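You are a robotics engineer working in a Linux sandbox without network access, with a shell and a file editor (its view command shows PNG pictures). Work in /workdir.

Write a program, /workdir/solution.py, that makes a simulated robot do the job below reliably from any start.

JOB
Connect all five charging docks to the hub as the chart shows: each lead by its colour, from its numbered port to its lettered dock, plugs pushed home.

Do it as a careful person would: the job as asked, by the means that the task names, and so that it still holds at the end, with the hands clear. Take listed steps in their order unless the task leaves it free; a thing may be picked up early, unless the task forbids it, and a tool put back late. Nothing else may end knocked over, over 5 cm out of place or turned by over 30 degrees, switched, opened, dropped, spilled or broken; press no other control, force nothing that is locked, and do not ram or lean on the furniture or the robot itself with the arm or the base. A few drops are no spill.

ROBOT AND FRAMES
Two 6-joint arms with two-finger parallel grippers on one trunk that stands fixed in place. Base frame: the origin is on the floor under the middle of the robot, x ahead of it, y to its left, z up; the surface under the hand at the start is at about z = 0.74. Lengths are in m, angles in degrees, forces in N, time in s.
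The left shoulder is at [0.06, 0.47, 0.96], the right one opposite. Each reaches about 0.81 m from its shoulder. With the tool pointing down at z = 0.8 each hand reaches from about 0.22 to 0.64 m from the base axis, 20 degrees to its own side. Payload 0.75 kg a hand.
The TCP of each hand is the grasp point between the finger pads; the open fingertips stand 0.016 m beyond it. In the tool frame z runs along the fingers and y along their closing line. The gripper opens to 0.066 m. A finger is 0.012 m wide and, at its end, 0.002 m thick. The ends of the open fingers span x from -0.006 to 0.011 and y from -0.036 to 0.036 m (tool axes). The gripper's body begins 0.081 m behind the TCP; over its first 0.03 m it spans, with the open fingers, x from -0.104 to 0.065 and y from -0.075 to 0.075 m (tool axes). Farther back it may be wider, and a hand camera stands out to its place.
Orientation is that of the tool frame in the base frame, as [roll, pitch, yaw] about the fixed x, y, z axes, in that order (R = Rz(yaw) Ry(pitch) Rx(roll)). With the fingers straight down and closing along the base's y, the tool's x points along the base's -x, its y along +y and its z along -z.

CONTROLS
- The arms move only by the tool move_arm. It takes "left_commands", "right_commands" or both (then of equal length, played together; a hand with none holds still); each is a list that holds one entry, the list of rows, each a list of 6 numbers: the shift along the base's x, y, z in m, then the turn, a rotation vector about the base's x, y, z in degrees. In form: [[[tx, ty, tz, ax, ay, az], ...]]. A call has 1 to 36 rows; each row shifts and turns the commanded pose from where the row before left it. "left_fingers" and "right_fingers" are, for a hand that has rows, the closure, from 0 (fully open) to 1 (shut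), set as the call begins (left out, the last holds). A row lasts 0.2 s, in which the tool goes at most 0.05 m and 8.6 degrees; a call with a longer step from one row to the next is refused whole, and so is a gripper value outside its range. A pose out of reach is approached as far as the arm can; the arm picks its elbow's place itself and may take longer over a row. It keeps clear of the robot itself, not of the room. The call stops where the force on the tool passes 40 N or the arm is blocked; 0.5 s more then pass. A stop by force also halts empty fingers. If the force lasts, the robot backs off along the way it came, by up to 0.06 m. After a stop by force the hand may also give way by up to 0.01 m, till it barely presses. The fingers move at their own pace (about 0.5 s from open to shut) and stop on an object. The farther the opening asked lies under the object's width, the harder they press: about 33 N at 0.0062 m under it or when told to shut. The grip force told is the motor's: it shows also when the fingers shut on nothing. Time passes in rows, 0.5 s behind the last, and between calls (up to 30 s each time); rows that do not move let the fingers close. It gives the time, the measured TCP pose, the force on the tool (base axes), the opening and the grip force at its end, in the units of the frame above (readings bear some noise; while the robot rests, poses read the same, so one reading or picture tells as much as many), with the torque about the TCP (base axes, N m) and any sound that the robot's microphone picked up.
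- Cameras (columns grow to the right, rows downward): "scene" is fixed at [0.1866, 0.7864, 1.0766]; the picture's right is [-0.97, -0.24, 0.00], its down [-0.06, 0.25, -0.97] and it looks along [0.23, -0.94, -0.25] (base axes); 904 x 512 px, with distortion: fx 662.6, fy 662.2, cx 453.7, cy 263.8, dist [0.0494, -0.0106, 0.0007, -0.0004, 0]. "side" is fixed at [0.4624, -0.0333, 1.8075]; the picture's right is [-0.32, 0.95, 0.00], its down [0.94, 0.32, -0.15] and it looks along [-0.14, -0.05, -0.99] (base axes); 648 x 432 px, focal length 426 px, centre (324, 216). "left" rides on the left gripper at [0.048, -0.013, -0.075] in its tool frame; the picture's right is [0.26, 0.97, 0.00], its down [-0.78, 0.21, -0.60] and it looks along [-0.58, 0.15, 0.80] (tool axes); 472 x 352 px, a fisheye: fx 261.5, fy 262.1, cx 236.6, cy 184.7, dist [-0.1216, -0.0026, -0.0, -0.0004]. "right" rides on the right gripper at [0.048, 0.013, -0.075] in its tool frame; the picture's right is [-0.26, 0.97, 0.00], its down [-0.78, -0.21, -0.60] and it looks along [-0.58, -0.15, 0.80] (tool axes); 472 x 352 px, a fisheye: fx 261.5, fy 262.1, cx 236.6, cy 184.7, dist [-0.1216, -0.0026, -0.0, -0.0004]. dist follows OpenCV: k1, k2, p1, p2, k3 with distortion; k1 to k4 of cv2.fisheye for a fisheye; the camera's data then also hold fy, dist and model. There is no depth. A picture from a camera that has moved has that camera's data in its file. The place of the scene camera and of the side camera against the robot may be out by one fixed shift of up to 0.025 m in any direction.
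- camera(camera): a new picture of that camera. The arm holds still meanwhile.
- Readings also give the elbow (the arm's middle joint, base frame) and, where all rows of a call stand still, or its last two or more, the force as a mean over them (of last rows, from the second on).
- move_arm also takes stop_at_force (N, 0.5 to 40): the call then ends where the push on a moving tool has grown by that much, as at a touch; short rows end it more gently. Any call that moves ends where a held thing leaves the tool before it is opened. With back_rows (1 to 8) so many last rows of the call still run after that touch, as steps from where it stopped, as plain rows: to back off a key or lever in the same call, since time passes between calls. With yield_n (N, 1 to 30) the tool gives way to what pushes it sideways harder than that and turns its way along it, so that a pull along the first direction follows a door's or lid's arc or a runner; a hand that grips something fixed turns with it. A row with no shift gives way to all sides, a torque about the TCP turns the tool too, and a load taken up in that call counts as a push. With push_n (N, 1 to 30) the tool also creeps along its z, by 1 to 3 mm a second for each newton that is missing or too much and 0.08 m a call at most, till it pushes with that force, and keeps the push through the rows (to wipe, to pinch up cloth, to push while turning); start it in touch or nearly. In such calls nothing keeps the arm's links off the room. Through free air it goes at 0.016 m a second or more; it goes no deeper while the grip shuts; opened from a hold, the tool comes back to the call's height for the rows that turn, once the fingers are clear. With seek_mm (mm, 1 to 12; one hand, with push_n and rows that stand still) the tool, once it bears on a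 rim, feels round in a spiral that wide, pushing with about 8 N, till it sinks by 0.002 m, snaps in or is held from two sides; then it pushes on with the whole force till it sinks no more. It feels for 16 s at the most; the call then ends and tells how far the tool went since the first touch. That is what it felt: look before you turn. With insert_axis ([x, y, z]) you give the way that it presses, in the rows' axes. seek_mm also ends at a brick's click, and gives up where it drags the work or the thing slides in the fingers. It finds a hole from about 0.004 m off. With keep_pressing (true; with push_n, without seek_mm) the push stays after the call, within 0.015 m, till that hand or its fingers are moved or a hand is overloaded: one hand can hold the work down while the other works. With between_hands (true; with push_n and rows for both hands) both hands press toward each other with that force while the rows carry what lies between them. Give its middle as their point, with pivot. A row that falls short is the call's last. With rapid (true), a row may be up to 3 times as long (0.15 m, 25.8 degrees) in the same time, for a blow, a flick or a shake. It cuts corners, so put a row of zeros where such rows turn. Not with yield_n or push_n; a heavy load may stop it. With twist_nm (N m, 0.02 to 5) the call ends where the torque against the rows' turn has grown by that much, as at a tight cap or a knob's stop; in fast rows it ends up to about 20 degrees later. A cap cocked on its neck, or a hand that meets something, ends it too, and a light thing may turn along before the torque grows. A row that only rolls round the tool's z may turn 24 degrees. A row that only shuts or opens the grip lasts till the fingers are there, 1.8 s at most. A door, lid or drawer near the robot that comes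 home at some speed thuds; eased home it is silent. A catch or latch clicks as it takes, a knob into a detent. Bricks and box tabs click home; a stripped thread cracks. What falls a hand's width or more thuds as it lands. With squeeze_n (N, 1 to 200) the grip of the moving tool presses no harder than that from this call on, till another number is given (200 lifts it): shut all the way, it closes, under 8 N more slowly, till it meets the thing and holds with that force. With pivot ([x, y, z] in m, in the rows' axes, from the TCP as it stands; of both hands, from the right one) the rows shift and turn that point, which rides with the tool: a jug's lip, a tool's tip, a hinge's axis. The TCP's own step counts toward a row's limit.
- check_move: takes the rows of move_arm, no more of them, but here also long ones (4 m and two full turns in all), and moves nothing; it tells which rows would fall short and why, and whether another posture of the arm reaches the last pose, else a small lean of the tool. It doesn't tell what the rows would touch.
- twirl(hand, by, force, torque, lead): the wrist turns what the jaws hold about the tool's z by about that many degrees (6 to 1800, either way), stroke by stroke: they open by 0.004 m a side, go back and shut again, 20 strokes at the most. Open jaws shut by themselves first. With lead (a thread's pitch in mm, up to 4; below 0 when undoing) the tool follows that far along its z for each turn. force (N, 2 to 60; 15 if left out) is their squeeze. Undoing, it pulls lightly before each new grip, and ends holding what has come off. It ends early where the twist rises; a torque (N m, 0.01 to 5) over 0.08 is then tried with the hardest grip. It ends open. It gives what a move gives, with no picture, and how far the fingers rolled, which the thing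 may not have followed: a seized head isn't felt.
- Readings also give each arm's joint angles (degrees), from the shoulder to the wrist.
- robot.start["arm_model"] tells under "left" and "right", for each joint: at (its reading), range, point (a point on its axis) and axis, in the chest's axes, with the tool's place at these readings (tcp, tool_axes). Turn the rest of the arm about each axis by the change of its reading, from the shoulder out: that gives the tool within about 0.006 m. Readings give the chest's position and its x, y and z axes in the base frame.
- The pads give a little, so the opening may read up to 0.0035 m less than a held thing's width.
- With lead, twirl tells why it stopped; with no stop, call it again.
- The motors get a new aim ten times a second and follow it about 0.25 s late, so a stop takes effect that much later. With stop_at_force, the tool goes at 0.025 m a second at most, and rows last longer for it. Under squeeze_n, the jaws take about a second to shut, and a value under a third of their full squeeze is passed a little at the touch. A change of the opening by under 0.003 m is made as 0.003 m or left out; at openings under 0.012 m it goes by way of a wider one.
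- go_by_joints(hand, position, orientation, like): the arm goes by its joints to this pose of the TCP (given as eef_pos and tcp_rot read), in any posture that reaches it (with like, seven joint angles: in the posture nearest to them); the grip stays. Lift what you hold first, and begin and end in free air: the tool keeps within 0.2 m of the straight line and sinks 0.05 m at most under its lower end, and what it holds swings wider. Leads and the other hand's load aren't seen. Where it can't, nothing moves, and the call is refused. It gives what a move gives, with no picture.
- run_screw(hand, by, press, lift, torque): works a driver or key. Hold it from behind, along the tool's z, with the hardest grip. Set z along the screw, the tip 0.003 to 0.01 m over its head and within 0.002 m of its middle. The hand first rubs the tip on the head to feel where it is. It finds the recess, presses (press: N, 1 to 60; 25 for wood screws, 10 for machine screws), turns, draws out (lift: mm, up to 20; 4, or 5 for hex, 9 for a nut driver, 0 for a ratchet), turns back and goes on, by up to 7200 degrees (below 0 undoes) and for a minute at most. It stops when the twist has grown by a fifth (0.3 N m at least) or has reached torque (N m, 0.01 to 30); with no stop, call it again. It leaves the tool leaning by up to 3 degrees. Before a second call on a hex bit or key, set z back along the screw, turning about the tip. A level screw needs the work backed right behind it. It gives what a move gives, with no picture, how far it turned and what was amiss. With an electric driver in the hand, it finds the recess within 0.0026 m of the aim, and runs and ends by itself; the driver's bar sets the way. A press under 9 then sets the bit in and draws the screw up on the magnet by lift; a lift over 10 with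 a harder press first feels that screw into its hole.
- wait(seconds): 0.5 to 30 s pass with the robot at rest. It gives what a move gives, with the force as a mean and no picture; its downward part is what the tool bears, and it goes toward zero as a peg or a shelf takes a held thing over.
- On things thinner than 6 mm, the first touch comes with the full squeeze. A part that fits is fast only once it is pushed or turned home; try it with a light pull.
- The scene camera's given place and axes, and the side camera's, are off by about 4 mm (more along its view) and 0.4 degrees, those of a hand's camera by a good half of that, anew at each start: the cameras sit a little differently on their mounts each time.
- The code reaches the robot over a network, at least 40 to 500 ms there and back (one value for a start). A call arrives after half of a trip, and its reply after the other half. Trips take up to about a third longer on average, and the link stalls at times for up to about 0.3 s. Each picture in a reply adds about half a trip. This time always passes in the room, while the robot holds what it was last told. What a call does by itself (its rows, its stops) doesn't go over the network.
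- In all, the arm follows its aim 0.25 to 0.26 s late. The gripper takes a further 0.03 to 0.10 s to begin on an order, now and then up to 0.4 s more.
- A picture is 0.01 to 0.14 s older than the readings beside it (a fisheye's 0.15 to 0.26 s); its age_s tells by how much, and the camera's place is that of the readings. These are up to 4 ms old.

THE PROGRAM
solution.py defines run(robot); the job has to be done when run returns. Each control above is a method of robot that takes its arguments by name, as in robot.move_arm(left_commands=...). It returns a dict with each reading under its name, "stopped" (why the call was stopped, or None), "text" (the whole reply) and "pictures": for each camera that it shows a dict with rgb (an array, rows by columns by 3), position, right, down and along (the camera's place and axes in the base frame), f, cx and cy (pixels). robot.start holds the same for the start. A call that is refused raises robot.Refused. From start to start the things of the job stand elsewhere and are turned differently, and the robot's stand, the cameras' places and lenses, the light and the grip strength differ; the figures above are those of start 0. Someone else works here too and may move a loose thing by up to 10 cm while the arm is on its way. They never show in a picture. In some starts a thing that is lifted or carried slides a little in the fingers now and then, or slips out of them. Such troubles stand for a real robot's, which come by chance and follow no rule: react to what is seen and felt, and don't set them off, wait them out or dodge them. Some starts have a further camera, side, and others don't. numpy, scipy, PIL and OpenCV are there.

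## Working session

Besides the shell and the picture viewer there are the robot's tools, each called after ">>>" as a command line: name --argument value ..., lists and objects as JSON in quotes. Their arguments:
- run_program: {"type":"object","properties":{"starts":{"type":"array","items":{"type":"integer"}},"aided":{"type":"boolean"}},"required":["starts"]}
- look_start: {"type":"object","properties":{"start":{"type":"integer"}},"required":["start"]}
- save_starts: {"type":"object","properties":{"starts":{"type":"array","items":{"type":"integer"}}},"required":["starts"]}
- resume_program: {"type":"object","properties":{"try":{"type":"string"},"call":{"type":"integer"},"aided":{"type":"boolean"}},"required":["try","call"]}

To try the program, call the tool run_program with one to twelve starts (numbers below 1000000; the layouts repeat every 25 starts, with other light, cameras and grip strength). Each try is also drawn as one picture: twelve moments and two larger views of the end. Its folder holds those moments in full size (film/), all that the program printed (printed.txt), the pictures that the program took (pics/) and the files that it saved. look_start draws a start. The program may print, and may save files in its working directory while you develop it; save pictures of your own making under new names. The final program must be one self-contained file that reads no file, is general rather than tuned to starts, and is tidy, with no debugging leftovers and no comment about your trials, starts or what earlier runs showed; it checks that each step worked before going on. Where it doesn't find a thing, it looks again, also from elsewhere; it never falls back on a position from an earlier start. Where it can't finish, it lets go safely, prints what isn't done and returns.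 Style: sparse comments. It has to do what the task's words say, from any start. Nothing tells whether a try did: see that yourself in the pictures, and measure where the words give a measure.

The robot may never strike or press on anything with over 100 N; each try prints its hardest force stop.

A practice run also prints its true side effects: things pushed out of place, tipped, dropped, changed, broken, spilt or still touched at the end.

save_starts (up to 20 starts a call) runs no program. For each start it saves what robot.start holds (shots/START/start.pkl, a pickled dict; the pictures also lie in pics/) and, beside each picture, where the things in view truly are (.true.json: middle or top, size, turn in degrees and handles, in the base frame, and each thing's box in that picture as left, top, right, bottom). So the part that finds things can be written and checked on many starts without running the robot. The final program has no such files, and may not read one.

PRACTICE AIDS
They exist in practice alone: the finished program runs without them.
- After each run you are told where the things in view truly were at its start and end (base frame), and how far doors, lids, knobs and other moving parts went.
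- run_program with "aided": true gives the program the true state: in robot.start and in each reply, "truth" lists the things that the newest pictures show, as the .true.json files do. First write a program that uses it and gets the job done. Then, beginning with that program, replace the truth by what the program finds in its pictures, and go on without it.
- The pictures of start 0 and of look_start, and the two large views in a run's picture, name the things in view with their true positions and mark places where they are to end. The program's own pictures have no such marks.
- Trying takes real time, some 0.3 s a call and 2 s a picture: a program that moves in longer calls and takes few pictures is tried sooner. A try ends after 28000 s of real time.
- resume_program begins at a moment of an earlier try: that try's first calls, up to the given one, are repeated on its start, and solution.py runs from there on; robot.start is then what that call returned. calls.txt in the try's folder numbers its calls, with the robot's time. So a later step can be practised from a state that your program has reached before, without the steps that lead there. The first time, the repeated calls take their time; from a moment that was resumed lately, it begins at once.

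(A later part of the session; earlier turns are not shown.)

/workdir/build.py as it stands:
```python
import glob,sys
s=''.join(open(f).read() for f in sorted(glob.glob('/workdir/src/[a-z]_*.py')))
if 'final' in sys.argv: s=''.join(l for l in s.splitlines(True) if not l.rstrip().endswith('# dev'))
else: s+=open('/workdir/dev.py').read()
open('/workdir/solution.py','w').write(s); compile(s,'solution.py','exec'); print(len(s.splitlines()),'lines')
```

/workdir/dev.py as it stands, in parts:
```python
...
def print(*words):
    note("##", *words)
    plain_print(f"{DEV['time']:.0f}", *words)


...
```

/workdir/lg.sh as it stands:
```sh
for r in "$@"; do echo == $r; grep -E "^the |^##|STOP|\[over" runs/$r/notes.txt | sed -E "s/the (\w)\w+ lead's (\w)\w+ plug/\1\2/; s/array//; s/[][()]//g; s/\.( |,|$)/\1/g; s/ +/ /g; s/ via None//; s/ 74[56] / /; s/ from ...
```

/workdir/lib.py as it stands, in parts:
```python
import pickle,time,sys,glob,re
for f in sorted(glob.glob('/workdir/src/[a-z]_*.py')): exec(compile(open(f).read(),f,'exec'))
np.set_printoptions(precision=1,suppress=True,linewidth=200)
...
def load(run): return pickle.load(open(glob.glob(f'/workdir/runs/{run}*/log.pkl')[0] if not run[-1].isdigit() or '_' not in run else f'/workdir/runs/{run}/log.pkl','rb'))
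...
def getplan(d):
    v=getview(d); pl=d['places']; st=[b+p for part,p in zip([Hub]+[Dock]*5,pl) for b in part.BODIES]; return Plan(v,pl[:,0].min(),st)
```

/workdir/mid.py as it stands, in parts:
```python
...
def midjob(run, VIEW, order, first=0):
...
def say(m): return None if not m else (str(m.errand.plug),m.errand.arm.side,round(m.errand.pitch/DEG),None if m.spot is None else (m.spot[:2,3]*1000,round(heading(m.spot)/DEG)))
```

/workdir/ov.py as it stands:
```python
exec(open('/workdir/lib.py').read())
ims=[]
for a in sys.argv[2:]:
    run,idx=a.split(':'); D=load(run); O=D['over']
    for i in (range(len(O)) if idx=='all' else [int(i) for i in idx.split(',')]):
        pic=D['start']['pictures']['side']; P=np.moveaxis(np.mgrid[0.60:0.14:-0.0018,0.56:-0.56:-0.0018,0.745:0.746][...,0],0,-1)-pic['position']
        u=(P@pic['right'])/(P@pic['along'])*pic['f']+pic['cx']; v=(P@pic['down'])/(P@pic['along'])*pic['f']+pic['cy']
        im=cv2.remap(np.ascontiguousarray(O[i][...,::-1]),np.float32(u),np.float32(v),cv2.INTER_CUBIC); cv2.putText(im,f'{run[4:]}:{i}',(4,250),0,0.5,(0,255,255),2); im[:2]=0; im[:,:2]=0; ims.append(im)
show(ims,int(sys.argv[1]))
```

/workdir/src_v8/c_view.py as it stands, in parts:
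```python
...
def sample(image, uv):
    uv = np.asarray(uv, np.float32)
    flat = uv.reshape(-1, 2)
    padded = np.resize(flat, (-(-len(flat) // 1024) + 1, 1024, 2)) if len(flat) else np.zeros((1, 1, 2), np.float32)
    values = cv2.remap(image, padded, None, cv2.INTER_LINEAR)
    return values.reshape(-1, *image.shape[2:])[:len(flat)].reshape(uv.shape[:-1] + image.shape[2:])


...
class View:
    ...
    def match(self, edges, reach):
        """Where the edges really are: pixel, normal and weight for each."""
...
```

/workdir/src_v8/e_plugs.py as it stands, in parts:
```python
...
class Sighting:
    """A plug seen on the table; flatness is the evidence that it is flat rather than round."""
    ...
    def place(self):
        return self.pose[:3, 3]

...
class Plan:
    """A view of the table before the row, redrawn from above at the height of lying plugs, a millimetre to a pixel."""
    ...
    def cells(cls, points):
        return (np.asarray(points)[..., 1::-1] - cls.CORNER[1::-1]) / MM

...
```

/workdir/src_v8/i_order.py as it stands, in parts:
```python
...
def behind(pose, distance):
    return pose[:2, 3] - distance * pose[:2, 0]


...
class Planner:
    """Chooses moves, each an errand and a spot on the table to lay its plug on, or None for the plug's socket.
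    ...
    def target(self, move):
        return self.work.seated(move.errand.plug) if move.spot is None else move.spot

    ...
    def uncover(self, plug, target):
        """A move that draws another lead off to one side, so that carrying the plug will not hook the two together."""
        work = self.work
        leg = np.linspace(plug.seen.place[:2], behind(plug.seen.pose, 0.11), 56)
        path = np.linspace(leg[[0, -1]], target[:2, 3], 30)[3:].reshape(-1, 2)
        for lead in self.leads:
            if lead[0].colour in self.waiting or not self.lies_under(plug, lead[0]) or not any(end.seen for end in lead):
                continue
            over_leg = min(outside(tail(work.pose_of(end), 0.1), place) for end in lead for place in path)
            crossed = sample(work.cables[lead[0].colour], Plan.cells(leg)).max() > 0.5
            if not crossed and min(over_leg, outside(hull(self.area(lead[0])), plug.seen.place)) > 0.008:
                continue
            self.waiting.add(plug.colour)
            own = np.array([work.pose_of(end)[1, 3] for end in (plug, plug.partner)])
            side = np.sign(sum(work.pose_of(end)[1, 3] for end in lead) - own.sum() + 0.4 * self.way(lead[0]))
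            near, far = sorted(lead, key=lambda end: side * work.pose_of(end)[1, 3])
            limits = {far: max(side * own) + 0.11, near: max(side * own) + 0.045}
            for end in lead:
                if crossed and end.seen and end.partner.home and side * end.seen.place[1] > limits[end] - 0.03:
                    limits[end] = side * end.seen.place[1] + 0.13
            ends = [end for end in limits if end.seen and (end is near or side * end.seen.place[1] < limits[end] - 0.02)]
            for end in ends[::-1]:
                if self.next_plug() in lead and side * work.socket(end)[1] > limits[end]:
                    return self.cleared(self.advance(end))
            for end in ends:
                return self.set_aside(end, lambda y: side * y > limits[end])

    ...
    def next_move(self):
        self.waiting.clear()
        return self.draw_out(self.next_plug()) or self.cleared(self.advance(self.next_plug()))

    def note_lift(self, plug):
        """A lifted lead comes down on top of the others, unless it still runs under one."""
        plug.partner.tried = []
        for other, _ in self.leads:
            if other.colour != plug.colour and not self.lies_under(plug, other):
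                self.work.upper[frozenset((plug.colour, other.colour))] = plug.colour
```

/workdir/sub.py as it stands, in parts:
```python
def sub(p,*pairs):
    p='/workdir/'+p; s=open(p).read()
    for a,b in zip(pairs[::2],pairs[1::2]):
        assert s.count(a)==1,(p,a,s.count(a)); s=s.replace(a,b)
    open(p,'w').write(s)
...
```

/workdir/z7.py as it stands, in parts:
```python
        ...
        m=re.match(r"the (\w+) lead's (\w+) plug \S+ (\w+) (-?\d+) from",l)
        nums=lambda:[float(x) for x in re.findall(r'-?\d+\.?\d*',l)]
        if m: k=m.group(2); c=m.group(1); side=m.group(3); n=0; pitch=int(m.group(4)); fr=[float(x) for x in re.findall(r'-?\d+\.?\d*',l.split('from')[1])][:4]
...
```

```bash
cd /workdir; cat >> mid.py <<'EOF'
def replay(run, upto, upper, hook=None):
    """Replays the planner over the logged steps."""
    D=load(run); V=D['views']; N=open(f'/workdir/runs/{run}/notes.txt').read().splitlines()
    steps=[]; last=-1
    for l in N:
        m=re.match(r'\s+\[view (\d+)',l)
        if m: last=int(m[1])
        m=re.match(r"the (\w+) lead's (\w+) plug \S+ (left|right)",l)
        if m: steps.append((last,m[1][0]+m[2][0],l))
    job,_,P=midjob(run,steps[0][0],'ywrgb',steps[0][0]-3)
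    for p in job.plugs: p.handled=False
    pl=Planner(job); job.upper.update({frozenset(k):k[0] for k in upper}); done=steps[0][0]
    for i,(v,key,line) in enumerate(steps[:upto+1]):
        d=V[v]; d2=V[v+1]
        for w in V[done+1:v+1]:
            plan=getplan(w); clear=plan.valid&(plan.detail>job.sharpness)
            job.sharpness[clear]=np.minimum(plan.detail[clear],3.2)
            for c,l in plan.colours.items(): job.cables[c][clear]=l[clear]
        done=v
        for p in job.plugs:
            k=p.colour,p.kind; p.home=k in d2['home']; p.seen=None
            if k in d2['seen']: p.seen=Sighting(p.colour,d2['seen'][k],0.75,3,0.1 if p.kind=='flat' else -0.1); p.last=p.seen.pose
        job.known_takers={}
        if hook and i==upto: hook(job,pl,P)
        m=pl.next_move(); print(i,say(m),'| was',key,line[line.index('via'):][:50])
        p=P[key]; p.seen=None; pl.note_lift(p); job.cables[p.colour][:]=0; job.sharpness[:]=2.2
        if m and m.spot is not None: p.tried.append(m.spot[1,3])
    return job,pl,P
EOF
cat > m1.py <<'EOF'
exec(open('/workdir/mid.py').read())
def hook(job,pl,P):
    print(job.upper,{k:p.asides for k,p in P.items()},[(str(e),s,l) for e,s,l in pl.pending])
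    leg=np.linspace(P['gr'].seen.place[:2], behind(P['gr'].seen.pose,0.11),56)
    print(sample(job.cables['red'],Plan.cells(leg)).round(1))
    cv2.imwrite('/workdir/v/b.png',np.dstack([job.cables['blue'],job.cables['green'],job.cables['red']]).clip(0,1)[::-1,::-1]*255)
replay('031_start154',9,[('red','green')],hook)
EOF
python3 m1.py
```

```text
0 ("the red lead's round plug", 'left', 15, (array([316.5,  90. ]), -43)) | was rr via (array([316.1,  90. ]), -43)
1 ("the yellow lead's flat plug", 'left', 22, None) | was yf via None
2 ("the white lead's flat plug", 'right', 15, (array([ 356.5, -220. ]), 31)) | was wf via (array([ 356.1, -220. ]), 31)
3 ("the yellow lead's round plug", 'right', 22, None) | was yr via None
4 ("the white lead's flat plug", 'right', 22, None) | was wf via None
5 ("the blue lead's flat plug", 'right', 22, (array([ 296.5, -340. ]), 1)) | was bf via (array([ 296.1, -340. ]), 1)
6 ("the white lead's round plug", 'right', 22, None) | was wr via None
7 ("the green lead's flat plug", 'left', 22, (array([356.5, 310. ]), 10)) | was gf via (array([356.1, 310. ]), 10)
8 ("the red lead's flat plug", 'left', 22, None) | was rf via None
{frozenset({'green', 'red'}): 'red', frozenset({'yellow', 'red'}): 'red', frozenset({'white', 'red'}): 'red', frozenset({'blue', 'red'}): 'red', frozenset({'yellow', 'white'}): 'white', frozenset({'yellow', 'green'}): 'green', frozenset({'yellow', 'blue'}): 'blue', frozenset({'green', 'white'}): 'green', frozenset({'white', 'blue'}): 'white', frozenset({'green', 'blue'}): 'green'} {'rf': 0, 'rr': 1, 'yf': 0, 'yr': 0, 'gf': 1, 'gr': 0, 'bf': 1, 'br': 0, 'wf': 1, 'wr': 0} [("the green lead's round plug", np.float64(1.0), np.float64(0.2085747960904154))]
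[0.  0.  0.  0.  0.  0.  0.  0.  0.  0.  0.  0.  0.  0.  0.  0.  0.  0.  0.  0.  0.  0.  0.  0.  0.  0.  0.  0.  0.  0.  0.  0.  0.  0.  0.  0.  0.  0.  0.  0.  0.  0.  0.  0.  0.  0.  0.  0.  0.
 0.  0.  0.  0.  0.  0.  0.1]
9 ("the green lead's round plug", 'left', 15, (array([436.5, 290. ]), 0)) | was gr via (array([436.1, 290. ]), 0)[ WARN:0@11.010] global loadsave.cpp:1063 imwrite_ Unsupported depth image for selected encoder is fallbacked to CV_8U.
```

```bash
cd /workdir; python3 - <<'EOF'
from sub import *
sub('src/i_order.py',"""            crossed = sample(work.cables[lead[0].colour], Plan.cells(leg)).max() > 0.5
""","""            crossed = sample(work.cables[lead[0].colour], Plan.cells(np.linspace(leg, target[:2, 3], 80))).max() > 0.5
""")
EOF
cat > m2.py <<'EOF'
exec(open('/workdir/mid.py').read())
import io,contextlib
for run in sys.argv[1:]:
    N=open(f'/workdir/runs/{run}/notes.txt').read(); up={}
    for a,b,ev in re.findall(r'^crossing (\w+) (\w+) (.*)$',N,re.M):
        ev=[e for e in eval(ev) if abs(e[2])>0.1]
        if ev:
            v=max(ev,key=lambda e:abs(e[2]))[2]; up[frozenset((a,b))]=(a,b) if v>0 else (b,a)
    buf=io.StringIO()
    try:
        with contextlib.redirect_stdout(buf): replay(run,40,list(up.values()))
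    except Exception as e: print('ERR',repr(e))
    print('==',run,[u[0][0]+'>'+u[1][0] for u in up.values()])
    for l in buf.getvalue().splitlines():
        m=re.match(r'(\d+) \("the (\w)\w+ lead.s (\w)\w+ plug", \S+ \d+, (.*)\) \| was (\w+) via (.*)',l)
        if not m: print(l); continue
        new,old=m[4],m[6]; f=lambda s:[round(float(x)) for x in re.findall(r'-?\d+\.?\d*',s)]
        if m[2]+m[3]!=m[5] or (new=='None')!=(old=='None') or new!='None' and abs(f(new)[1]-f(old)[1])>35: print('  ',m[1],m[2]+m[3],f(new),'was',m[5],f(old))
EOF
R=$(cd runs; ls -d 028_* 029_* 031_*); echo $R | wc -w; set -- $R; (python3 m2.py ${@:1:13} > v/r1.txt 2>&1 &) ; python3 m2.py ${@:14} > v/r2.txt 2>&1; sleep 20; cat v/r1.txt v/r2.txt | cut -c1-150
```

```text
26
== 029_start136 ['w>b', 'g>r']
   0 rr [406, 110, -15] was rf [442, 260, 21]
== 029_start137 ['r>y']
   8 rf [] was rf [321, 248, 0]
== 029_start138 ['r>g']
   0 rr [356, 110, -36] was gr [402, 88, -32]
   9 rf [] was gf [396, 360, 23]
   12 gr [396, 290, 0] was rr [316, -50, -70]
   14 gr [276, 210, -31] was gr [396, 290, 0]
   16 rr [] was gr [396, 290, 0]
== 029_start139 []
   6 wr [322, -120, -70] was bf [301, -310, 0]
ERR IndexError('index 4 is out of bounds for axis 0 with size 4')
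== 029_start141 []
== 031_start142 ['y>r']
== 031_start144 ['b>w']
   3 wf [300, -160, 52] was wf [401, -210, 26]
== 031_start145 []
ERR IndexError('index 4 is out of bounds for axis 0 with size 4')
== 031_start146 []
== 031_start147 ['r>g']
   17 gr [] was gr [313, -260, -70]
   20 bf [313, -110, 46] was bf [313, -150, 37]
== 031_start148 ['b>w']
   6 bf [275, -410, 41] was wf []
== 031_start149 ['b>w', 'g>r']
   14 br [313, -20, 46] was bf [313, -230, 0]
== 031_start154 ['r>g']
   9 rr [316, -90, -70] was gr [436, 290, 0]
   17 br [316, -80, -70] was br [316, -20, -70]
```

```bash
cd /workdir; sleep 15; cat v/r1.txt | cut -c1-150; bash lg.sh 029_start138 | cut -c1-70; bash lg.sh 031_start149 | cut -c1-70
```

```text
== 029_start138

gr D L22 451 194 20 via 402, 88, -32 @0
rr A L15 385 47 -32 via 315.9, 100 , -42 @1
wf 5 R8 374 -172 28 via 355.9, -230 , 27 @2
yf 1 R22 425 -36 24 via 315.9, 40 , 49 @3
yf 1 L22 317 41 52 @4
yr C R22 460 -117 21 @5
wf 5 R15 359 -228 27 @6
bf 4 R8 401 -357 20 via 395.9, -400 , 0 @7
wr E R22 424 -248 -24 @8
gf 3 L22 413 276 20 via 395.9, 360 , 23 @9
rf 2 L22 430 123 -28 @10
rr A L15 315 101 -41 via 315.9, -50 , -70
## rr is not where it was
rr A L22 302 63 -81 via 315.9, -50 , -70 @11
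gr D L8 401 90 -36 via 275.9, 210 , -32
## a cable lies across gr
gr D lefttug 8 401 90 -36 via 395.9, 290 , 0
## gr is not where it was
rr A L22 317 -49 -69
## rr does not go into its socket
gr D lefttug 15 403 93 -44 via 395.9, 290 , 0 @12
rr A L28 313 -40 -76 @13
gr D L22 392 305 16 via 290.9, 20 , -56 @14
gf 3 L28 390 358 12 via 345.9, 90 , 0 @15
gr D R8 291 21 -60 via 315.9, -170 , -25 @16
gf 3 L40 344 87 -28 @17
gr D R22 314 -170 -28 @18
bf 4 R8 396 -401 0 via 315.9, -170 , 53 @19
br B R15 433 -437 -17 via 315.9, -240 , 0 @20
bf 4 R22 312 -172 16 @21
br B R22 314 -239 7 via 315.9, -70 , -70 @22
br B L22 315 -70 -72 @23
## calls 645 time 944.6 cpu 87.2

== 031_start149

rr A L15 371 34 -16 via 273.1, 70 , -35 @0
yf 1 L28 437 -28 -16 @1
wf 5 R15 386 -157 11 via 293.1, -160 , 26 @2
yr C R22 418 -117 -28 @3
bf 4 R8 455 -211 -13 via 433.1, -400 , 0 @4
wf 5 R15 296 -158 28 @5
br B R22 430 -307 47 via 293.1, -370 , 48 @6
wr E R22 420 -255 -28 @7
gf 3 L22 405 226 35 via 393.1, 360 , 26 @8
gr D L15 459 155 0 via 433.1, 290 , 0 @9
rf 2 L22 396 122 -24 @10
rr A L15 271 71 -33 @11
br B R15 292 -368 71 via 313.1, -150 , 39 @12
bf 4 R8 386 -419 24 via 313.1, -230 , 0
## bf is not where it was
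bf 4 R22 357 -387 -52 via 313.1, -230 , 0 @13
br B R15 314 -152 56 via 313.1, 60 , 27 @14
bf 4 R22 312 -230 0
## bf is not where it was
bf 4 R22 310 -186 -64 @15
br B L22 314 59 52 @16
gr D L22 432 292 24 via 313.1, 10 , -52 @17
gf 3 L22 394 359 32 via 313.1, 80 , 0 @18
gr D R22 314 17 -8 via 288.1, -210 , -32 @19
gf 3 L34 313 77 -5 @20
gr D R22 288 -211 -32 @21
## calls 522 time 688.1 cpu 75.4
```

```bash
cd /workdir; pkill -f m2.py; sed -i "s#glob.glob('/workdir/src/\[a-z\]_\*.py')#glob.glob(__import__('os').environ.get('SRC','/workdir/src')+'/[a-z]_*.py')#" lib.py; head -3 lib.py | cut -c1-170
R=$(cd runs; ls -d 028_* 029_* 031_*); export OMP_NUM_THREADS=1; (SRC=/workdir/src_v8 timeout 560 python3 -u m2.py $R > v/r1.txt 2>&1 &) ; timeout 560 python3 -u m2.py $R > v/r2.txt 2>&1; sleep 5; grep -c == v/r1.txt v/r2.txt; diff -U1 v/r1.txt v/r2.txt | cut -c1-150
```

```text
import pickle,time,sys,glob,re
for f in sorted(glob.glob(__import__('os').environ.get('SRC','/workdir/src')+'/[a-z]_*.py')): exec(compile(open(f).read(),f,'exec'))
np.set_printoptions(precision=1,suppress=True,linewidth=200)
v/r1.txt:22
v/r2.txt:22
```

```bash
cd /workdir; pgrep -f m2.py; grep -c == v/r1.txt v/r2.txt; diff -U1 v/r1.txt v/r2.txt | cut -c1-150; tail -3 v/r2.txt; diff src/i_order.py src_v8/i_order.py
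```

```text
v/r1.txt:22
v/r2.txt:22
== 031_start145 []
ERR IndexError('index 4 is out of bounds for axis 0 with size 4')
== 031_start146 []
183c183
<             crossed = sample(work.cables[lead[0].colour], Plan.cells(np.linspace(leg, target[:2, 3], 80))).max() > 0.5
---
>             crossed = sample(work.cables[lead[0].colour], Plan.cells(leg)).max() > 0.5
```

```bash
cd /workdir; R="031_start147 031_start148 031_start149 031_start154"; export OMP_NUM_THREADS=1; (SRC=/workdir/src_v8 timeout 400 python3 -u m2.py $R > v/r1.txt 2>&1 &) ; timeout 400 python3 -u m2.py $R > v/r2.txt 2>&1; sleep 8; grep -c == v/r1.txt v/r2.txt; diff -U1 v/r1.txt v/r2.txt | cut -c1-150
```

```text
v/r1.txt:4
v/r2.txt:4
--- v/r1.txt	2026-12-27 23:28:17.203171731 +0000
+++ v/r2.txt	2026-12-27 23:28:17.447171741 +0000
@@ -4,2 +4,3 @@
 == 031_start148 ['b>w']
+   6 bf [275, -410, 41] was wf []
 == 031_start149 ['b>w', 'g>r']
@@ -7,2 +8,3 @@
 == 031_start154 ['r>g']
+   9 rr [316, -90, -70] was gr [436, 290, 0]
    17 br [316, -80, -70] was br [316, -20, -70]
```

```bash
cd /workdir; bash lg.sh 031_start148 | cut -c1-70 | head -16; python3 ov.py 3 031_start148:2,3,4,5,6,7,8,9,10
```

```text
== 031_start148

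yf 1 R22 417 -62 0 via 313.8, 20 , 30 @0
rr A L22 436 -9 3 via 393.8, 50 , -12 @1
yf 1 L28 315 19 28 @2
yr C R22 415 -153 -32 @3
br B R8 376 -350 28 via 393.8, -440 , 0 @4
bf 4 R8 337 -269 27 via 273.8, -240 , 44 @5
wf 5 R15 458 -264 19 @6
wr E R15 485 -348 17 @7
rf 2 L40 447 81 3 @8
rr A L22 414 53 24 @9
br B R8 394 -440 0 via 313.8, -310 , 0 @10
bf 4 R8 275 -240 31 via 313.8, -80 , 12 @11
bf 4 R22 316 -81 15 @12
br B R8 312 -310 19 via 313.8, -110 , -70
```

View /workdir/v/b.png

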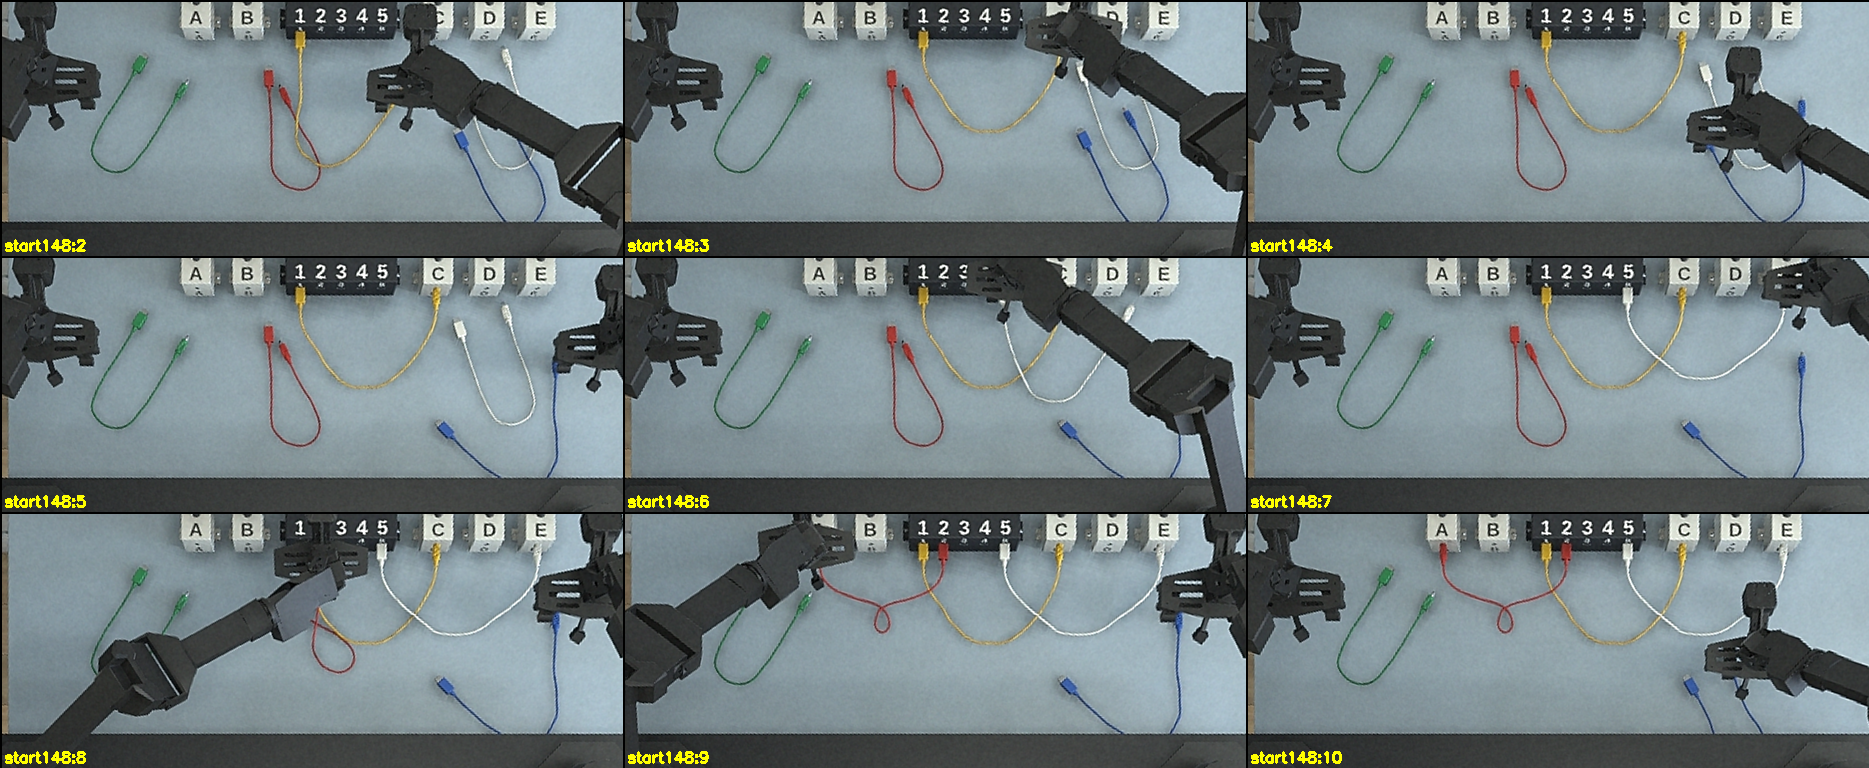

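```bash
cd /workdir; python3 build.py
```

```text
2279 lines
```

>>> run_program --starts '[179,163,172,174,161,168,162,159]' --aided false

```text
start 179: the program ran to its end; ended at 694 s after 487 calls; force stops 0; side effects: none; picture: runs/032_start179/film.png
truly, at the start (base frame, m): red lead middle [0.347, 0.118, 0.743]; red flat plug middle [0.47, 0.145, 0.745], turned -99.0 degrees; red round plug middle [0.455, 0.056, 0.746], turned -99.0 degrees; blue lead middle [0.258, -0.325, 0.742]; blue flat plug middle [0.38, -0.316, 0.745], turned -108.0 degrees; blue round plug middle [0.359, -0.406, 0.746], turned -112.0 degrees; yellow lead middle [0.301, -0.071, 0.742]; yellow flat plug middle [0.413, -0.016, 0.745], turned -85.0 degrees; yellow round plug middle [0.421, -0.106, 0.746], turned -85.0 degrees; green lead middle [0.283, 0.159, 0.742]; green flat plug middle [0.399, 0.207, 0.745], turned -88.0 degrees; green round plug middle [0.402, 0.117, 0.746], turned -88.0 degrees; white lead middle [0.309, -0.227, 0.742]; white flat plug middle [0.411, -0.156, 0.745], turned -74.0 degrees; white round plug middle [0.434, -0.243, 0.746], turned -77.0 degrees; docked battery middle [0.572, -0.175, 0.805], turned -90.0 degrees
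truly, at the end (base frame, m): red lead middle [0.426, 0.152, 0.768]; red flat plug middle [0.51, 0.031, 0.774], turned -90.0 degrees; red round plug middle [0.511, 0.25, 0.774], turned -90.0 degrees; blue lead middle [0.425, 0.076, 0.768]; blue flat plug middle [0.51, -0.041, 0.774], turned -91.0 degrees; blue round plug middle [0.511, 0.16, 0.774], turned -90.0 degrees; yellow lead middle [0.41, -0.054, 0.753]; yellow flat plug middle [0.51, 0.067, 0.773], turned -90.0 degrees; yellow round plug middle [0.511, -0.175, 0.774], turned -90.0 degrees; green lead middle [0.413, -0.134, 0.757]; green flat plug middle [0.51, -0.005, 0.774], turned -89.0 degrees; green round plug middle [0.51, -0.265, 0.774], turned -90.0 degrees; white lead middle [0.418, -0.216, 0.755]; white flat plug middle [0.511, -0.077, 0.774], turned -90.0 degrees; white round plug middle [0.51, -0.355, 0.773], turned -89.0 degrees; docked battery middle [0.572, -0.355, 0.805], turned -90.0 degrees
694 calls 487 time 693.7 cpu 66.037156903

start 163: the program ran to its end; ended at 852 s after 557 calls; force stops 0; side effects: none; picture: runs/032_start163/film.png
truly, at the start (base frame, m): red lead middle [0.311, 0.146, 0.743]; red flat plug middle [0.435, 0.126, 0.745], turned -120.0 degrees; red round plug middle [0.389, 0.049, 0.746], turned -120.0 degrees; blue lead middle [0.311, -0.44, 0.742]; blue flat plug middle [0.404, -0.357, 0.745], turned -69.0 degrees; blue round plug middle [0.437, -0.441, 0.746], turned -69.0 degrees; yellow lead middle [0.337, -0.12, 0.742]; yellow flat plug middle [0.428, -0.033, 0.745], turned -67.0 degrees; yellow round plug middle [0.463, -0.116, 0.746], turned -67.0 degrees; green lead middle [0.327, 0.198, 0.743]; green flat plug middle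 [0.416, 0.278, 0.745], turned -73.0 degrees; green round plug middle [0.457, 0.197, 0.746], turned -70.0 degrees; white lead middle [0.298, -0.268, 0.742]; white flat plug middle [0.376, -0.17, 0.745], turned -59.0 degrees; white round plug middle [0.422, -0.247, 0.746], turned -59.0 degrees; docked battery middle [0.572, -0.265, 0.805], turned -90.0 degrees
truly, at the end (base frame, m): red lead middle [0.426, 0.154, 0.768]; red flat plug middle [0.51, 0.031, 0.774], turned -90.0 degrees; red round plug middle [0.511, 0.25, 0.774], turned -90.0 degrees; blue lead middle [0.427, 0.08, 0.768]; blue flat plug middle [0.51, -0.041, 0.774], turned -90.0 degrees; blue round plug middle [0.511, 0.16, 0.774], turned -90.0 degrees; yellow lead middle [0.41, -0.055, 0.754]; yellow flat plug middle [0.51, 0.067, 0.774], turned -90.0 degrees; yellow round plug middle [0.511, -0.175, 0.774], turned -90.0 degrees; green lead middle [0.413, -0.134, 0.757]; green flat plug middle [0.51, -0.005, 0.774], turned -90.0 degrees; green round plug middle [0.511, -0.265, 0.774], turned -90.0 degrees; white lead middle [0.418, -0.216, 0.755]; white flat plug middle [0.511, -0.077, 0.774], turned -90.0 degrees; white round plug middle [0.51, -0.355, 0.773], turned -89.0 degrees; docked battery middle [0.572, -0.355, 0.805], turned -90.0 degrees
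438 a cable lies across the green lead's round plug
441 the green lead's round plug is not where it was
658 a cable lies across the blue lead's flat plug
852 calls 557 time 851.5 cpu 74.958913805

start 172: the program ran to its end; ended at 723 s after 502 calls; force stops 0; side effects: none; picture: runs/032_start172/film.png
truly, at the start (base frame, m): red lead middle [0.278, 0.182, 0.745]; red flat plug middle [0.409, 0.152, 0.745], turned -117.0 degrees; red round plug middle [0.34, 0.081, 0.746], turned -124.0 degrees; blue lead middle [0.266, -0.436, 0.742]; blue flat plug middle [0.344, -0.339, 0.745], turned -60.0 degrees; blue round plug middle [0.389, -0.417, 0.746], turned -60.0 degrees; yellow lead middle [0.286, -0.041, 0.742]; yellow flat plug middle [0.409, -0.016, 0.745], turned -100.0 degrees; yellow round plug middle [0.394, -0.105, 0.746], turned -100.0 degrees; green lead middle [0.274, 0.208, 0.742]; green flat plug middle [0.346, 0.309, 0.745], turned -55.0 degrees; green round plug middle [0.398, 0.235, 0.746], turned -58.0 degrees; white lead middle [0.306, -0.272, 0.742]; white flat plug middle [0.393, -0.182, 0.745], turned -65.0 degrees; white round plug middle [0.431, -0.264, 0.746], turned -65.0 degrees; docked battery middle [0.572, -0.265, 0.805], turned -90.0 degrees
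truly, at the end (base frame, m): red lead middle [0.432, 0.141, 0.758]; red flat plug middle [0.511, 0.031, 0.774], turned -90.0 degrees; red round plug middle [0.511, 0.25, 0.774], turned -90.0 degrees; blue lead middle [0.427, 0.079, 0.767]; blue flat plug middle [0.51, -0.041, 0.774], turned -90.0 degrees; blue round plug middle [0.511, 0.16, 0.774], turned -89.0 degrees; yellow lead middle [0.41, -0.057, 0.754]; yellow flat plug middle [0.51, 0.067, 0.774], turned -89.0 degrees; yellow round plug middle [0.511, -0.175, 0.774], turned -90.0 degrees; green lead middle [0.413, -0.134, 0.757]; green flat plug middle [0.511, -0.005, 0.774], turned -90.0 degrees; green round plug middle [0.511, -0.265, 0.774], turned -90.0 degrees; white lead middle [0.418, -0.216, 0.756]; white flat plug middle [0.51, -0.077, 0.774], turned -90.0 degrees; white round plug middle [0.511, -0.355, 0.774], turned -90.0 degrees; docked battery middle [0.572, -0.355, 0.805], turned -90.0 degrees
349 the red lead's round plug is not where it was
722 calls 502 time 722.5 cpu 64.62123255

start 174: the program ran to its end; ended at 698 s after 539 calls; force stops 0; side effects: none; picture: runs/032_start174/film.png
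truly, at the start (base frame, m): red lead middle [0.278, 0.112, 0.742]; red flat plug middle [0.402, 0.121, 0.745], turned -107.0 degrees; red round plug middle [0.377, 0.035, 0.746], turned -107.0 degrees; blue lead middle [0.336, -0.232, 0.743]; blue flat plug middle [0.462, -0.212, 0.745], turned -99.0 degrees; blue round plug middle [0.438, -0.299, 0.746], turned -96.0 degrees; yellow lead middle [0.321, -0.044, 0.742]; yellow flat plug middle [0.444, -0.027, 0.745], turned -103.0 degrees; yellow round plug middle [0.424, -0.115, 0.746], turned -103.0 degrees; green lead middle [0.331, 0.157, 0.744]; green flat plug middle [0.413, 0.227, 0.745], turned -54.0 degrees; green round plug middle [0.466, 0.154, 0.746], turned -54.0 degrees; white lead middle [0.296, -0.233, 0.743]; white flat plug middle [0.392, -0.155, 0.745], turned -77.0 degrees; white round plug middle [0.426, -0.253, 0.746], turned -80.0 degrees; docked battery middle [0.572, 0.16, 0.805], turned -90.0 degrees
truly, at the end (base frame, m): red lead middle [0.437, 0.17, 0.764]; red flat plug middle [0.51, 0.031, 0.774], turned -90.0 degrees; red round plug middle [0.511, 0.25, 0.774], turned -90.0 degrees; blue lead middle [0.427, 0.059, 0.758]; blue flat plug middle [0.51, -0.041, 0.774], turned -91.0 degrees; blue round plug middle [0.511, 0.16, 0.774], turned -90.0 degrees; yellow lead middle [0.41, -0.054, 0.753]; yellow flat plug middle [0.51, 0.067, 0.774], turned -90.0 degrees; yellow round plug middle [0.511, -0.175, 0.774], turned -90.0 degrees; green lead middle [0.417, -0.122, 0.759]; green flat plug middle [0.51, -0.005, 0.774], turned -90.0 degrees; white lead middle [0.418, -0.216, 0.755]; white flat plug middle [0.51, -0.077, 0.774], turned -90.0 degrees; white round plug middle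 [0.511, -0.355, 0.774], turned -90.0 degrees; docked battery middle [0.572, -0.355, 0.805], turned -90.0 degrees; docked battery middle [0.572, -0.265, 0.805], turned -90.0 degrees
401 the blue lead's flat plug is not where it was
447 the blue lead's flat plug is not where it was
698 calls 539 time 697.9 cpu 76.210329246

start 161: the program ran to its end; ended at 1159 s after 748 calls; force stops 0; side effects: none; picture: runs/032_start161/film.png
truly, at the start (base frame, m): red lead middle [0.337, 0.148, 0.743]; red flat plug middle [0.459, 0.137, 0.745], turned -112.0 degrees; red round plug middle [0.424, 0.055, 0.746], turned -116.0 degrees; blue lead middle [0.262, -0.306, 0.742]; blue flat plug middle [0.351, -0.219, 0.745], turned -67.0 degrees; blue round plug middle [0.387, -0.301, 0.746], turned -67.0 degrees; yellow lead middle [0.294, -0.052, 0.742]; yellow flat plug middle [0.414, -0.02, 0.745], turned -96.0 degrees; yellow round plug middle [0.405, -0.109, 0.746], turned -96.0 degrees; green lead middle [0.354, 0.185, 0.743]; green flat plug middle [0.414, 0.295, 0.745], turned -50.0 degrees; green round plug middle [0.472, 0.226, 0.746], turned -52.0 degrees; white lead middle [0.365, -0.179, 0.744]; white flat plug middle [0.477, -0.125, 0.745], turned -86.0 degrees; white round plug middle [0.483, -0.214, 0.746], turned -86.0 degrees; docked battery middle [0.572, -0.265, 0.805], turned -90.0 degrees
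truly, at the end (base frame, m): red lead middle [0.431, 0.139, 0.758]; red flat plug middle [0.51, 0.031, 0.773], turned -90.0 degrees; red round plug middle [0.511, 0.25, 0.774], turned -90.0 degrees; blue lead middle [0.425, 0.075, 0.767]; blue flat plug middle [0.51, -0.041, 0.774], turned -90.0 degrees; blue round plug middle [0.511, 0.16, 0.774], turned -90.0 degrees; yellow lead middle [0.411, -0.054, 0.751]; yellow flat plug middle [0.51, 0.067, 0.774], turned -90.0 degrees; yellow round plug middle [0.51, -0.175, 0.773], turned -91.0 degrees; green lead middle [0.414, -0.134, 0.757]; green flat plug middle [0.51, -0.005, 0.774], turned -90.0 degrees; green round plug middle [0.511, -0.265, 0.773], turned -89.0 degrees; white lead middle [0.418, -0.216, 0.756]; white flat plug middle [0.51, -0.077, 0.774], turned -90.0 degrees; white round plug middle [0.511, -0.355, 0.774], turned -90.0 degrees; docked battery middle [0.572, -0.355, 0.805], turned -90.0 degrees
378 the white lead's round plug does not show between the fingers
496 the white lead's round plug does not go into its socket
614 the white lead's round plug does not go into its socket
1158 calls 748 time 1158.4 cpu 89.728309738

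start 168: the program ran to its end; ended at 834 s after 645 calls; force stops 0; side effects: none; picture: runs/032_start168/film.png
truly, at the start (base frame, m): red lead middle [0.362, 0.081, 0.743]; red flat plug middle [0.472, 0.134, 0.745], turned -87.0 degrees; red round plug middle [0.485, 0.044, 0.746], turned -89.0 degrees; blue lead middle [0.273, -0.13, 0.742]; blue flat plug middle [0.395, -0.104, 0.745], turned -99.0 degrees; blue round plug middle [0.382, -0.193, 0.746], turned -99.0 degrees; yellow lead middle [0.362, 0.056, 0.742]; yellow flat plug middle [0.485, 0.09, 0.745], turned -94.0 degrees; yellow round plug middle [0.471, 0.001, 0.746], turned -94.0 degrees; green lead middle [0.342, 0.321, 0.742]; green flat plug middle [0.466, 0.305, 0.745], turned -118.0 degrees; green round plug middle [0.424, 0.225, 0.746], turned -118.0 degrees; white lead middle [0.349, -0.131, 0.743]; white flat plug middle [0.466, -0.097, 0.745], turned -92.0 degrees; white round plug middle [0.464, -0.187, 0.746], turned -92.0 degrees; docked battery middle [0.572, -0.075, 0.805], turned -90.0 degrees
truly, at the end (base frame, m): red lead middle [0.469, 0.253, 0.756]; red flat plug middle [0.51, 0.131, 0.774], turned -90.0 degrees; red round plug middle [0.511, 0.35, 0.774], turned -91.0 degrees; blue lead middle [0.403, 0.161, 0.759]; blue flat plug middle [0.51, 0.059, 0.773], turned 90.0 degrees; blue round plug middle [0.511, 0.26, 0.775], turned 89.0 degrees; yellow lead middle [0.41, 0.046, 0.754]; yellow flat plug middle [0.511, 0.167, 0.774], turned -90.0 degrees; yellow round plug middle [0.511, -0.075, 0.774], turned -90.0 degrees; green lead middle [0.413, -0.035, 0.757]; green flat plug middle [0.51, 0.095, 0.774], turned -89.0 degrees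; green round plug middle [0.511, -0.165, 0.774], turned -90.0 degrees; white lead middle [0.418, -0.114, 0.756]; white flat plug middle [0.511, 0.023, 0.774], turned -90.0 degrees; white round plug middle [0.511, -0.255, 0.774], turned -90.0 degrees; docked battery middle [0.572, 0.35, 0.805], turned -90.0 degrees
417 a cable lies across the green lead's round plug
488 the red lead's round plug is not where it was
597 the green lead's round plug has to be taken another way
650 the blue lead's flat plug is not where it was
665       !! right hand out of reach, approached as far as the arm can: row 25 (row 25: the arm would meet the robot's body; short by 0.024 m and 0.0 degrees)
668 the right arm was stopped: out of reach
681 the blue lead's flat plug has to be taken another way
699 the grip on the blue lead's flat plug is not right (9.0 mm)
834 calls 645 time 833.8 cpu 87.974840747

start 162: the program ran to its end; ended at 704 s after 555 calls; force stops 0; side effects: none; picture: runs/032_start162/film.png
truly, at the start (base frame, m): red lead middle [0.257, 0.181, 0.743]; red flat plug middle [0.373, 0.227, 0.745], turned -92.0 degrees; red round plug middle [0.374, 0.121, 0.746], turned -98.0 degrees; blue lead middle [0.29, -0.29, 0.742]; blue flat plug middle [0.409, -0.25, 0.745], turned -92.0 degrees; blue round plug middle [0.405, -0.339, 0.746], turned -92.0 degrees; yellow lead middle [0.348, 0.11, 0.742]; yellow flat plug middle [0.435, 0.198, 0.745], turned -70.0 degrees; yellow round plug middle [0.474, 0.117, 0.746], turned -67.0 degrees; green lead middle [0.327, 0.439, 0.742]; green flat plug middle [0.452, 0.443, 0.745], turned -109.0 degrees; green round plug middle [0.423, 0.358, 0.746], turned -109.0 degrees; white lead middle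 [0.338, -0.048, 0.742]; white flat plug middle [0.463, -0.039, 0.745], turned -107.0 degrees; white round plug middle [0.437, -0.125, 0.746], turned -107.0 degrees; docked battery middle [0.572, -0.075, 0.805], turned -90.0 degrees
truly, at the end (base frame, m): red lead middle [0.436, 0.27, 0.766]; red flat plug middle [0.51, 0.131, 0.774], turned -90.0 degrees; red round plug middle [0.511, 0.35, 0.775], turned -90.0 degrees; blue lead middle [0.419, 0.165, 0.77]; blue flat plug middle [0.51, 0.059, 0.773], turned -90.0 degrees; blue round plug middle [0.511, 0.26, 0.774], turned -90.0 degrees; yellow lead middle [0.41, 0.045, 0.755]; yellow flat plug middle [0.51, 0.167, 0.774], turned -89.0 degrees; yellow round plug middle [0.511, -0.075, 0.773], turned -89.0 degrees; green lead middle [0.413, -0.034, 0.756]; green flat plug middle [0.511, 0.095, 0.774], turned -90.0 degrees; green round plug middle [0.511, -0.165, 0.773], turned -90.0 degrees; white lead middle [0.418, -0.116, 0.754]; white flat plug middle [0.51, 0.023, 0.774], turned -90.0 degrees; white round plug middle [0.51, -0.255, 0.773], turned -90.0 degrees; docked battery middle [0.572, 0.35, 0.805], turned -90.0 degrees
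181 the white lead's round plug does not go into its socket
369 the red lead's round plug is not where it was
631 the blue lead's round plug does not show from close by
704 calls 555 time 703.5 cpu 61.838958703

start 159: the program ran to its end; ended at 805 s after 565 calls; force stops 0; side effects: none; picture: runs/032_start159/film.png
truly, at the start (base frame, m): red lead middle [0.34, -0.075, 0.742]; red flat plug middle [0.464, -0.064, 0.745], turned -106.0 degrees; red round plug middle [0.44, -0.15, 0.746], turned -108.0 degrees; blue lead middle [0.322, -0.508, 0.742]; blue flat plug middle [0.396, -0.407, 0.745], turned -57.0 degrees; blue round plug middle [0.445, -0.482, 0.746], turned -57.0 degrees; yellow lead middle [0.338, -0.136, 0.743]; yellow flat plug middle [0.458, -0.106, 0.745], turned -96.0 degrees; yellow round plug middle [0.449, -0.195, 0.746], turned -96.0 degrees; green lead middle [0.343, 0.053, 0.742]; green flat plug middle [0.422, 0.151, 0.745], turned -60.0 degrees; green round plug middle [0.467, 0.073, 0.746], turned -60.0 degrees; white lead middle [0.312, -0.276, 0.742]; white flat plug middle [0.432, -0.241, 0.745], turned -95.0 degrees; white round plug middle [0.424, -0.331, 0.746], turned -95.0 degrees; docked battery middle [0.572, 0.06, 0.805], turned -90.0 degrees
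truly, at the end (base frame, m): red lead middle [0.435, 0.067, 0.766]; red flat plug middle [0.51, -0.069, 0.774], turned -90.0 degrees; red round plug middle [0.511, 0.15, 0.774], turned -90.0 degrees; blue lead middle [0.427, -0.018, 0.767]; blue flat plug middle [0.51, -0.141, 0.774], turned -91.0 degrees; blue round plug middle [0.511, 0.06, 0.774], turned -90.0 degrees; yellow lead middle [0.41, -0.155, 0.754]; yellow flat plug middle [0.51, -0.033, 0.774], turned -90.0 degrees; yellow round plug middle [0.511, -0.275, 0.774], turned -90.0 degrees; green lead middle [0.413, -0.235, 0.757]; green flat plug middle [0.51, -0.105, 0.774], turned -90.0 degrees; green round plug middle [0.511, -0.365, 0.774], turned -90.0 degrees; white lead middle [0.418, -0.316, 0.756]; white flat plug middle [0.51, -0.178, 0.774], turned -90.0 degrees; white round plug middle [0.511, -0.455, 0.774], turned -89.0 degrees; docked battery middle [0.572, -0.365, 0.805], turned -90.0 degrees
364 the red lead's flat plug has to be taken another way
436 the red lead's round plug does not show from close by
647 the blue lead's round plug has to be taken another way
805 calls 565 time 805.3 cpu 78.61104233
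```

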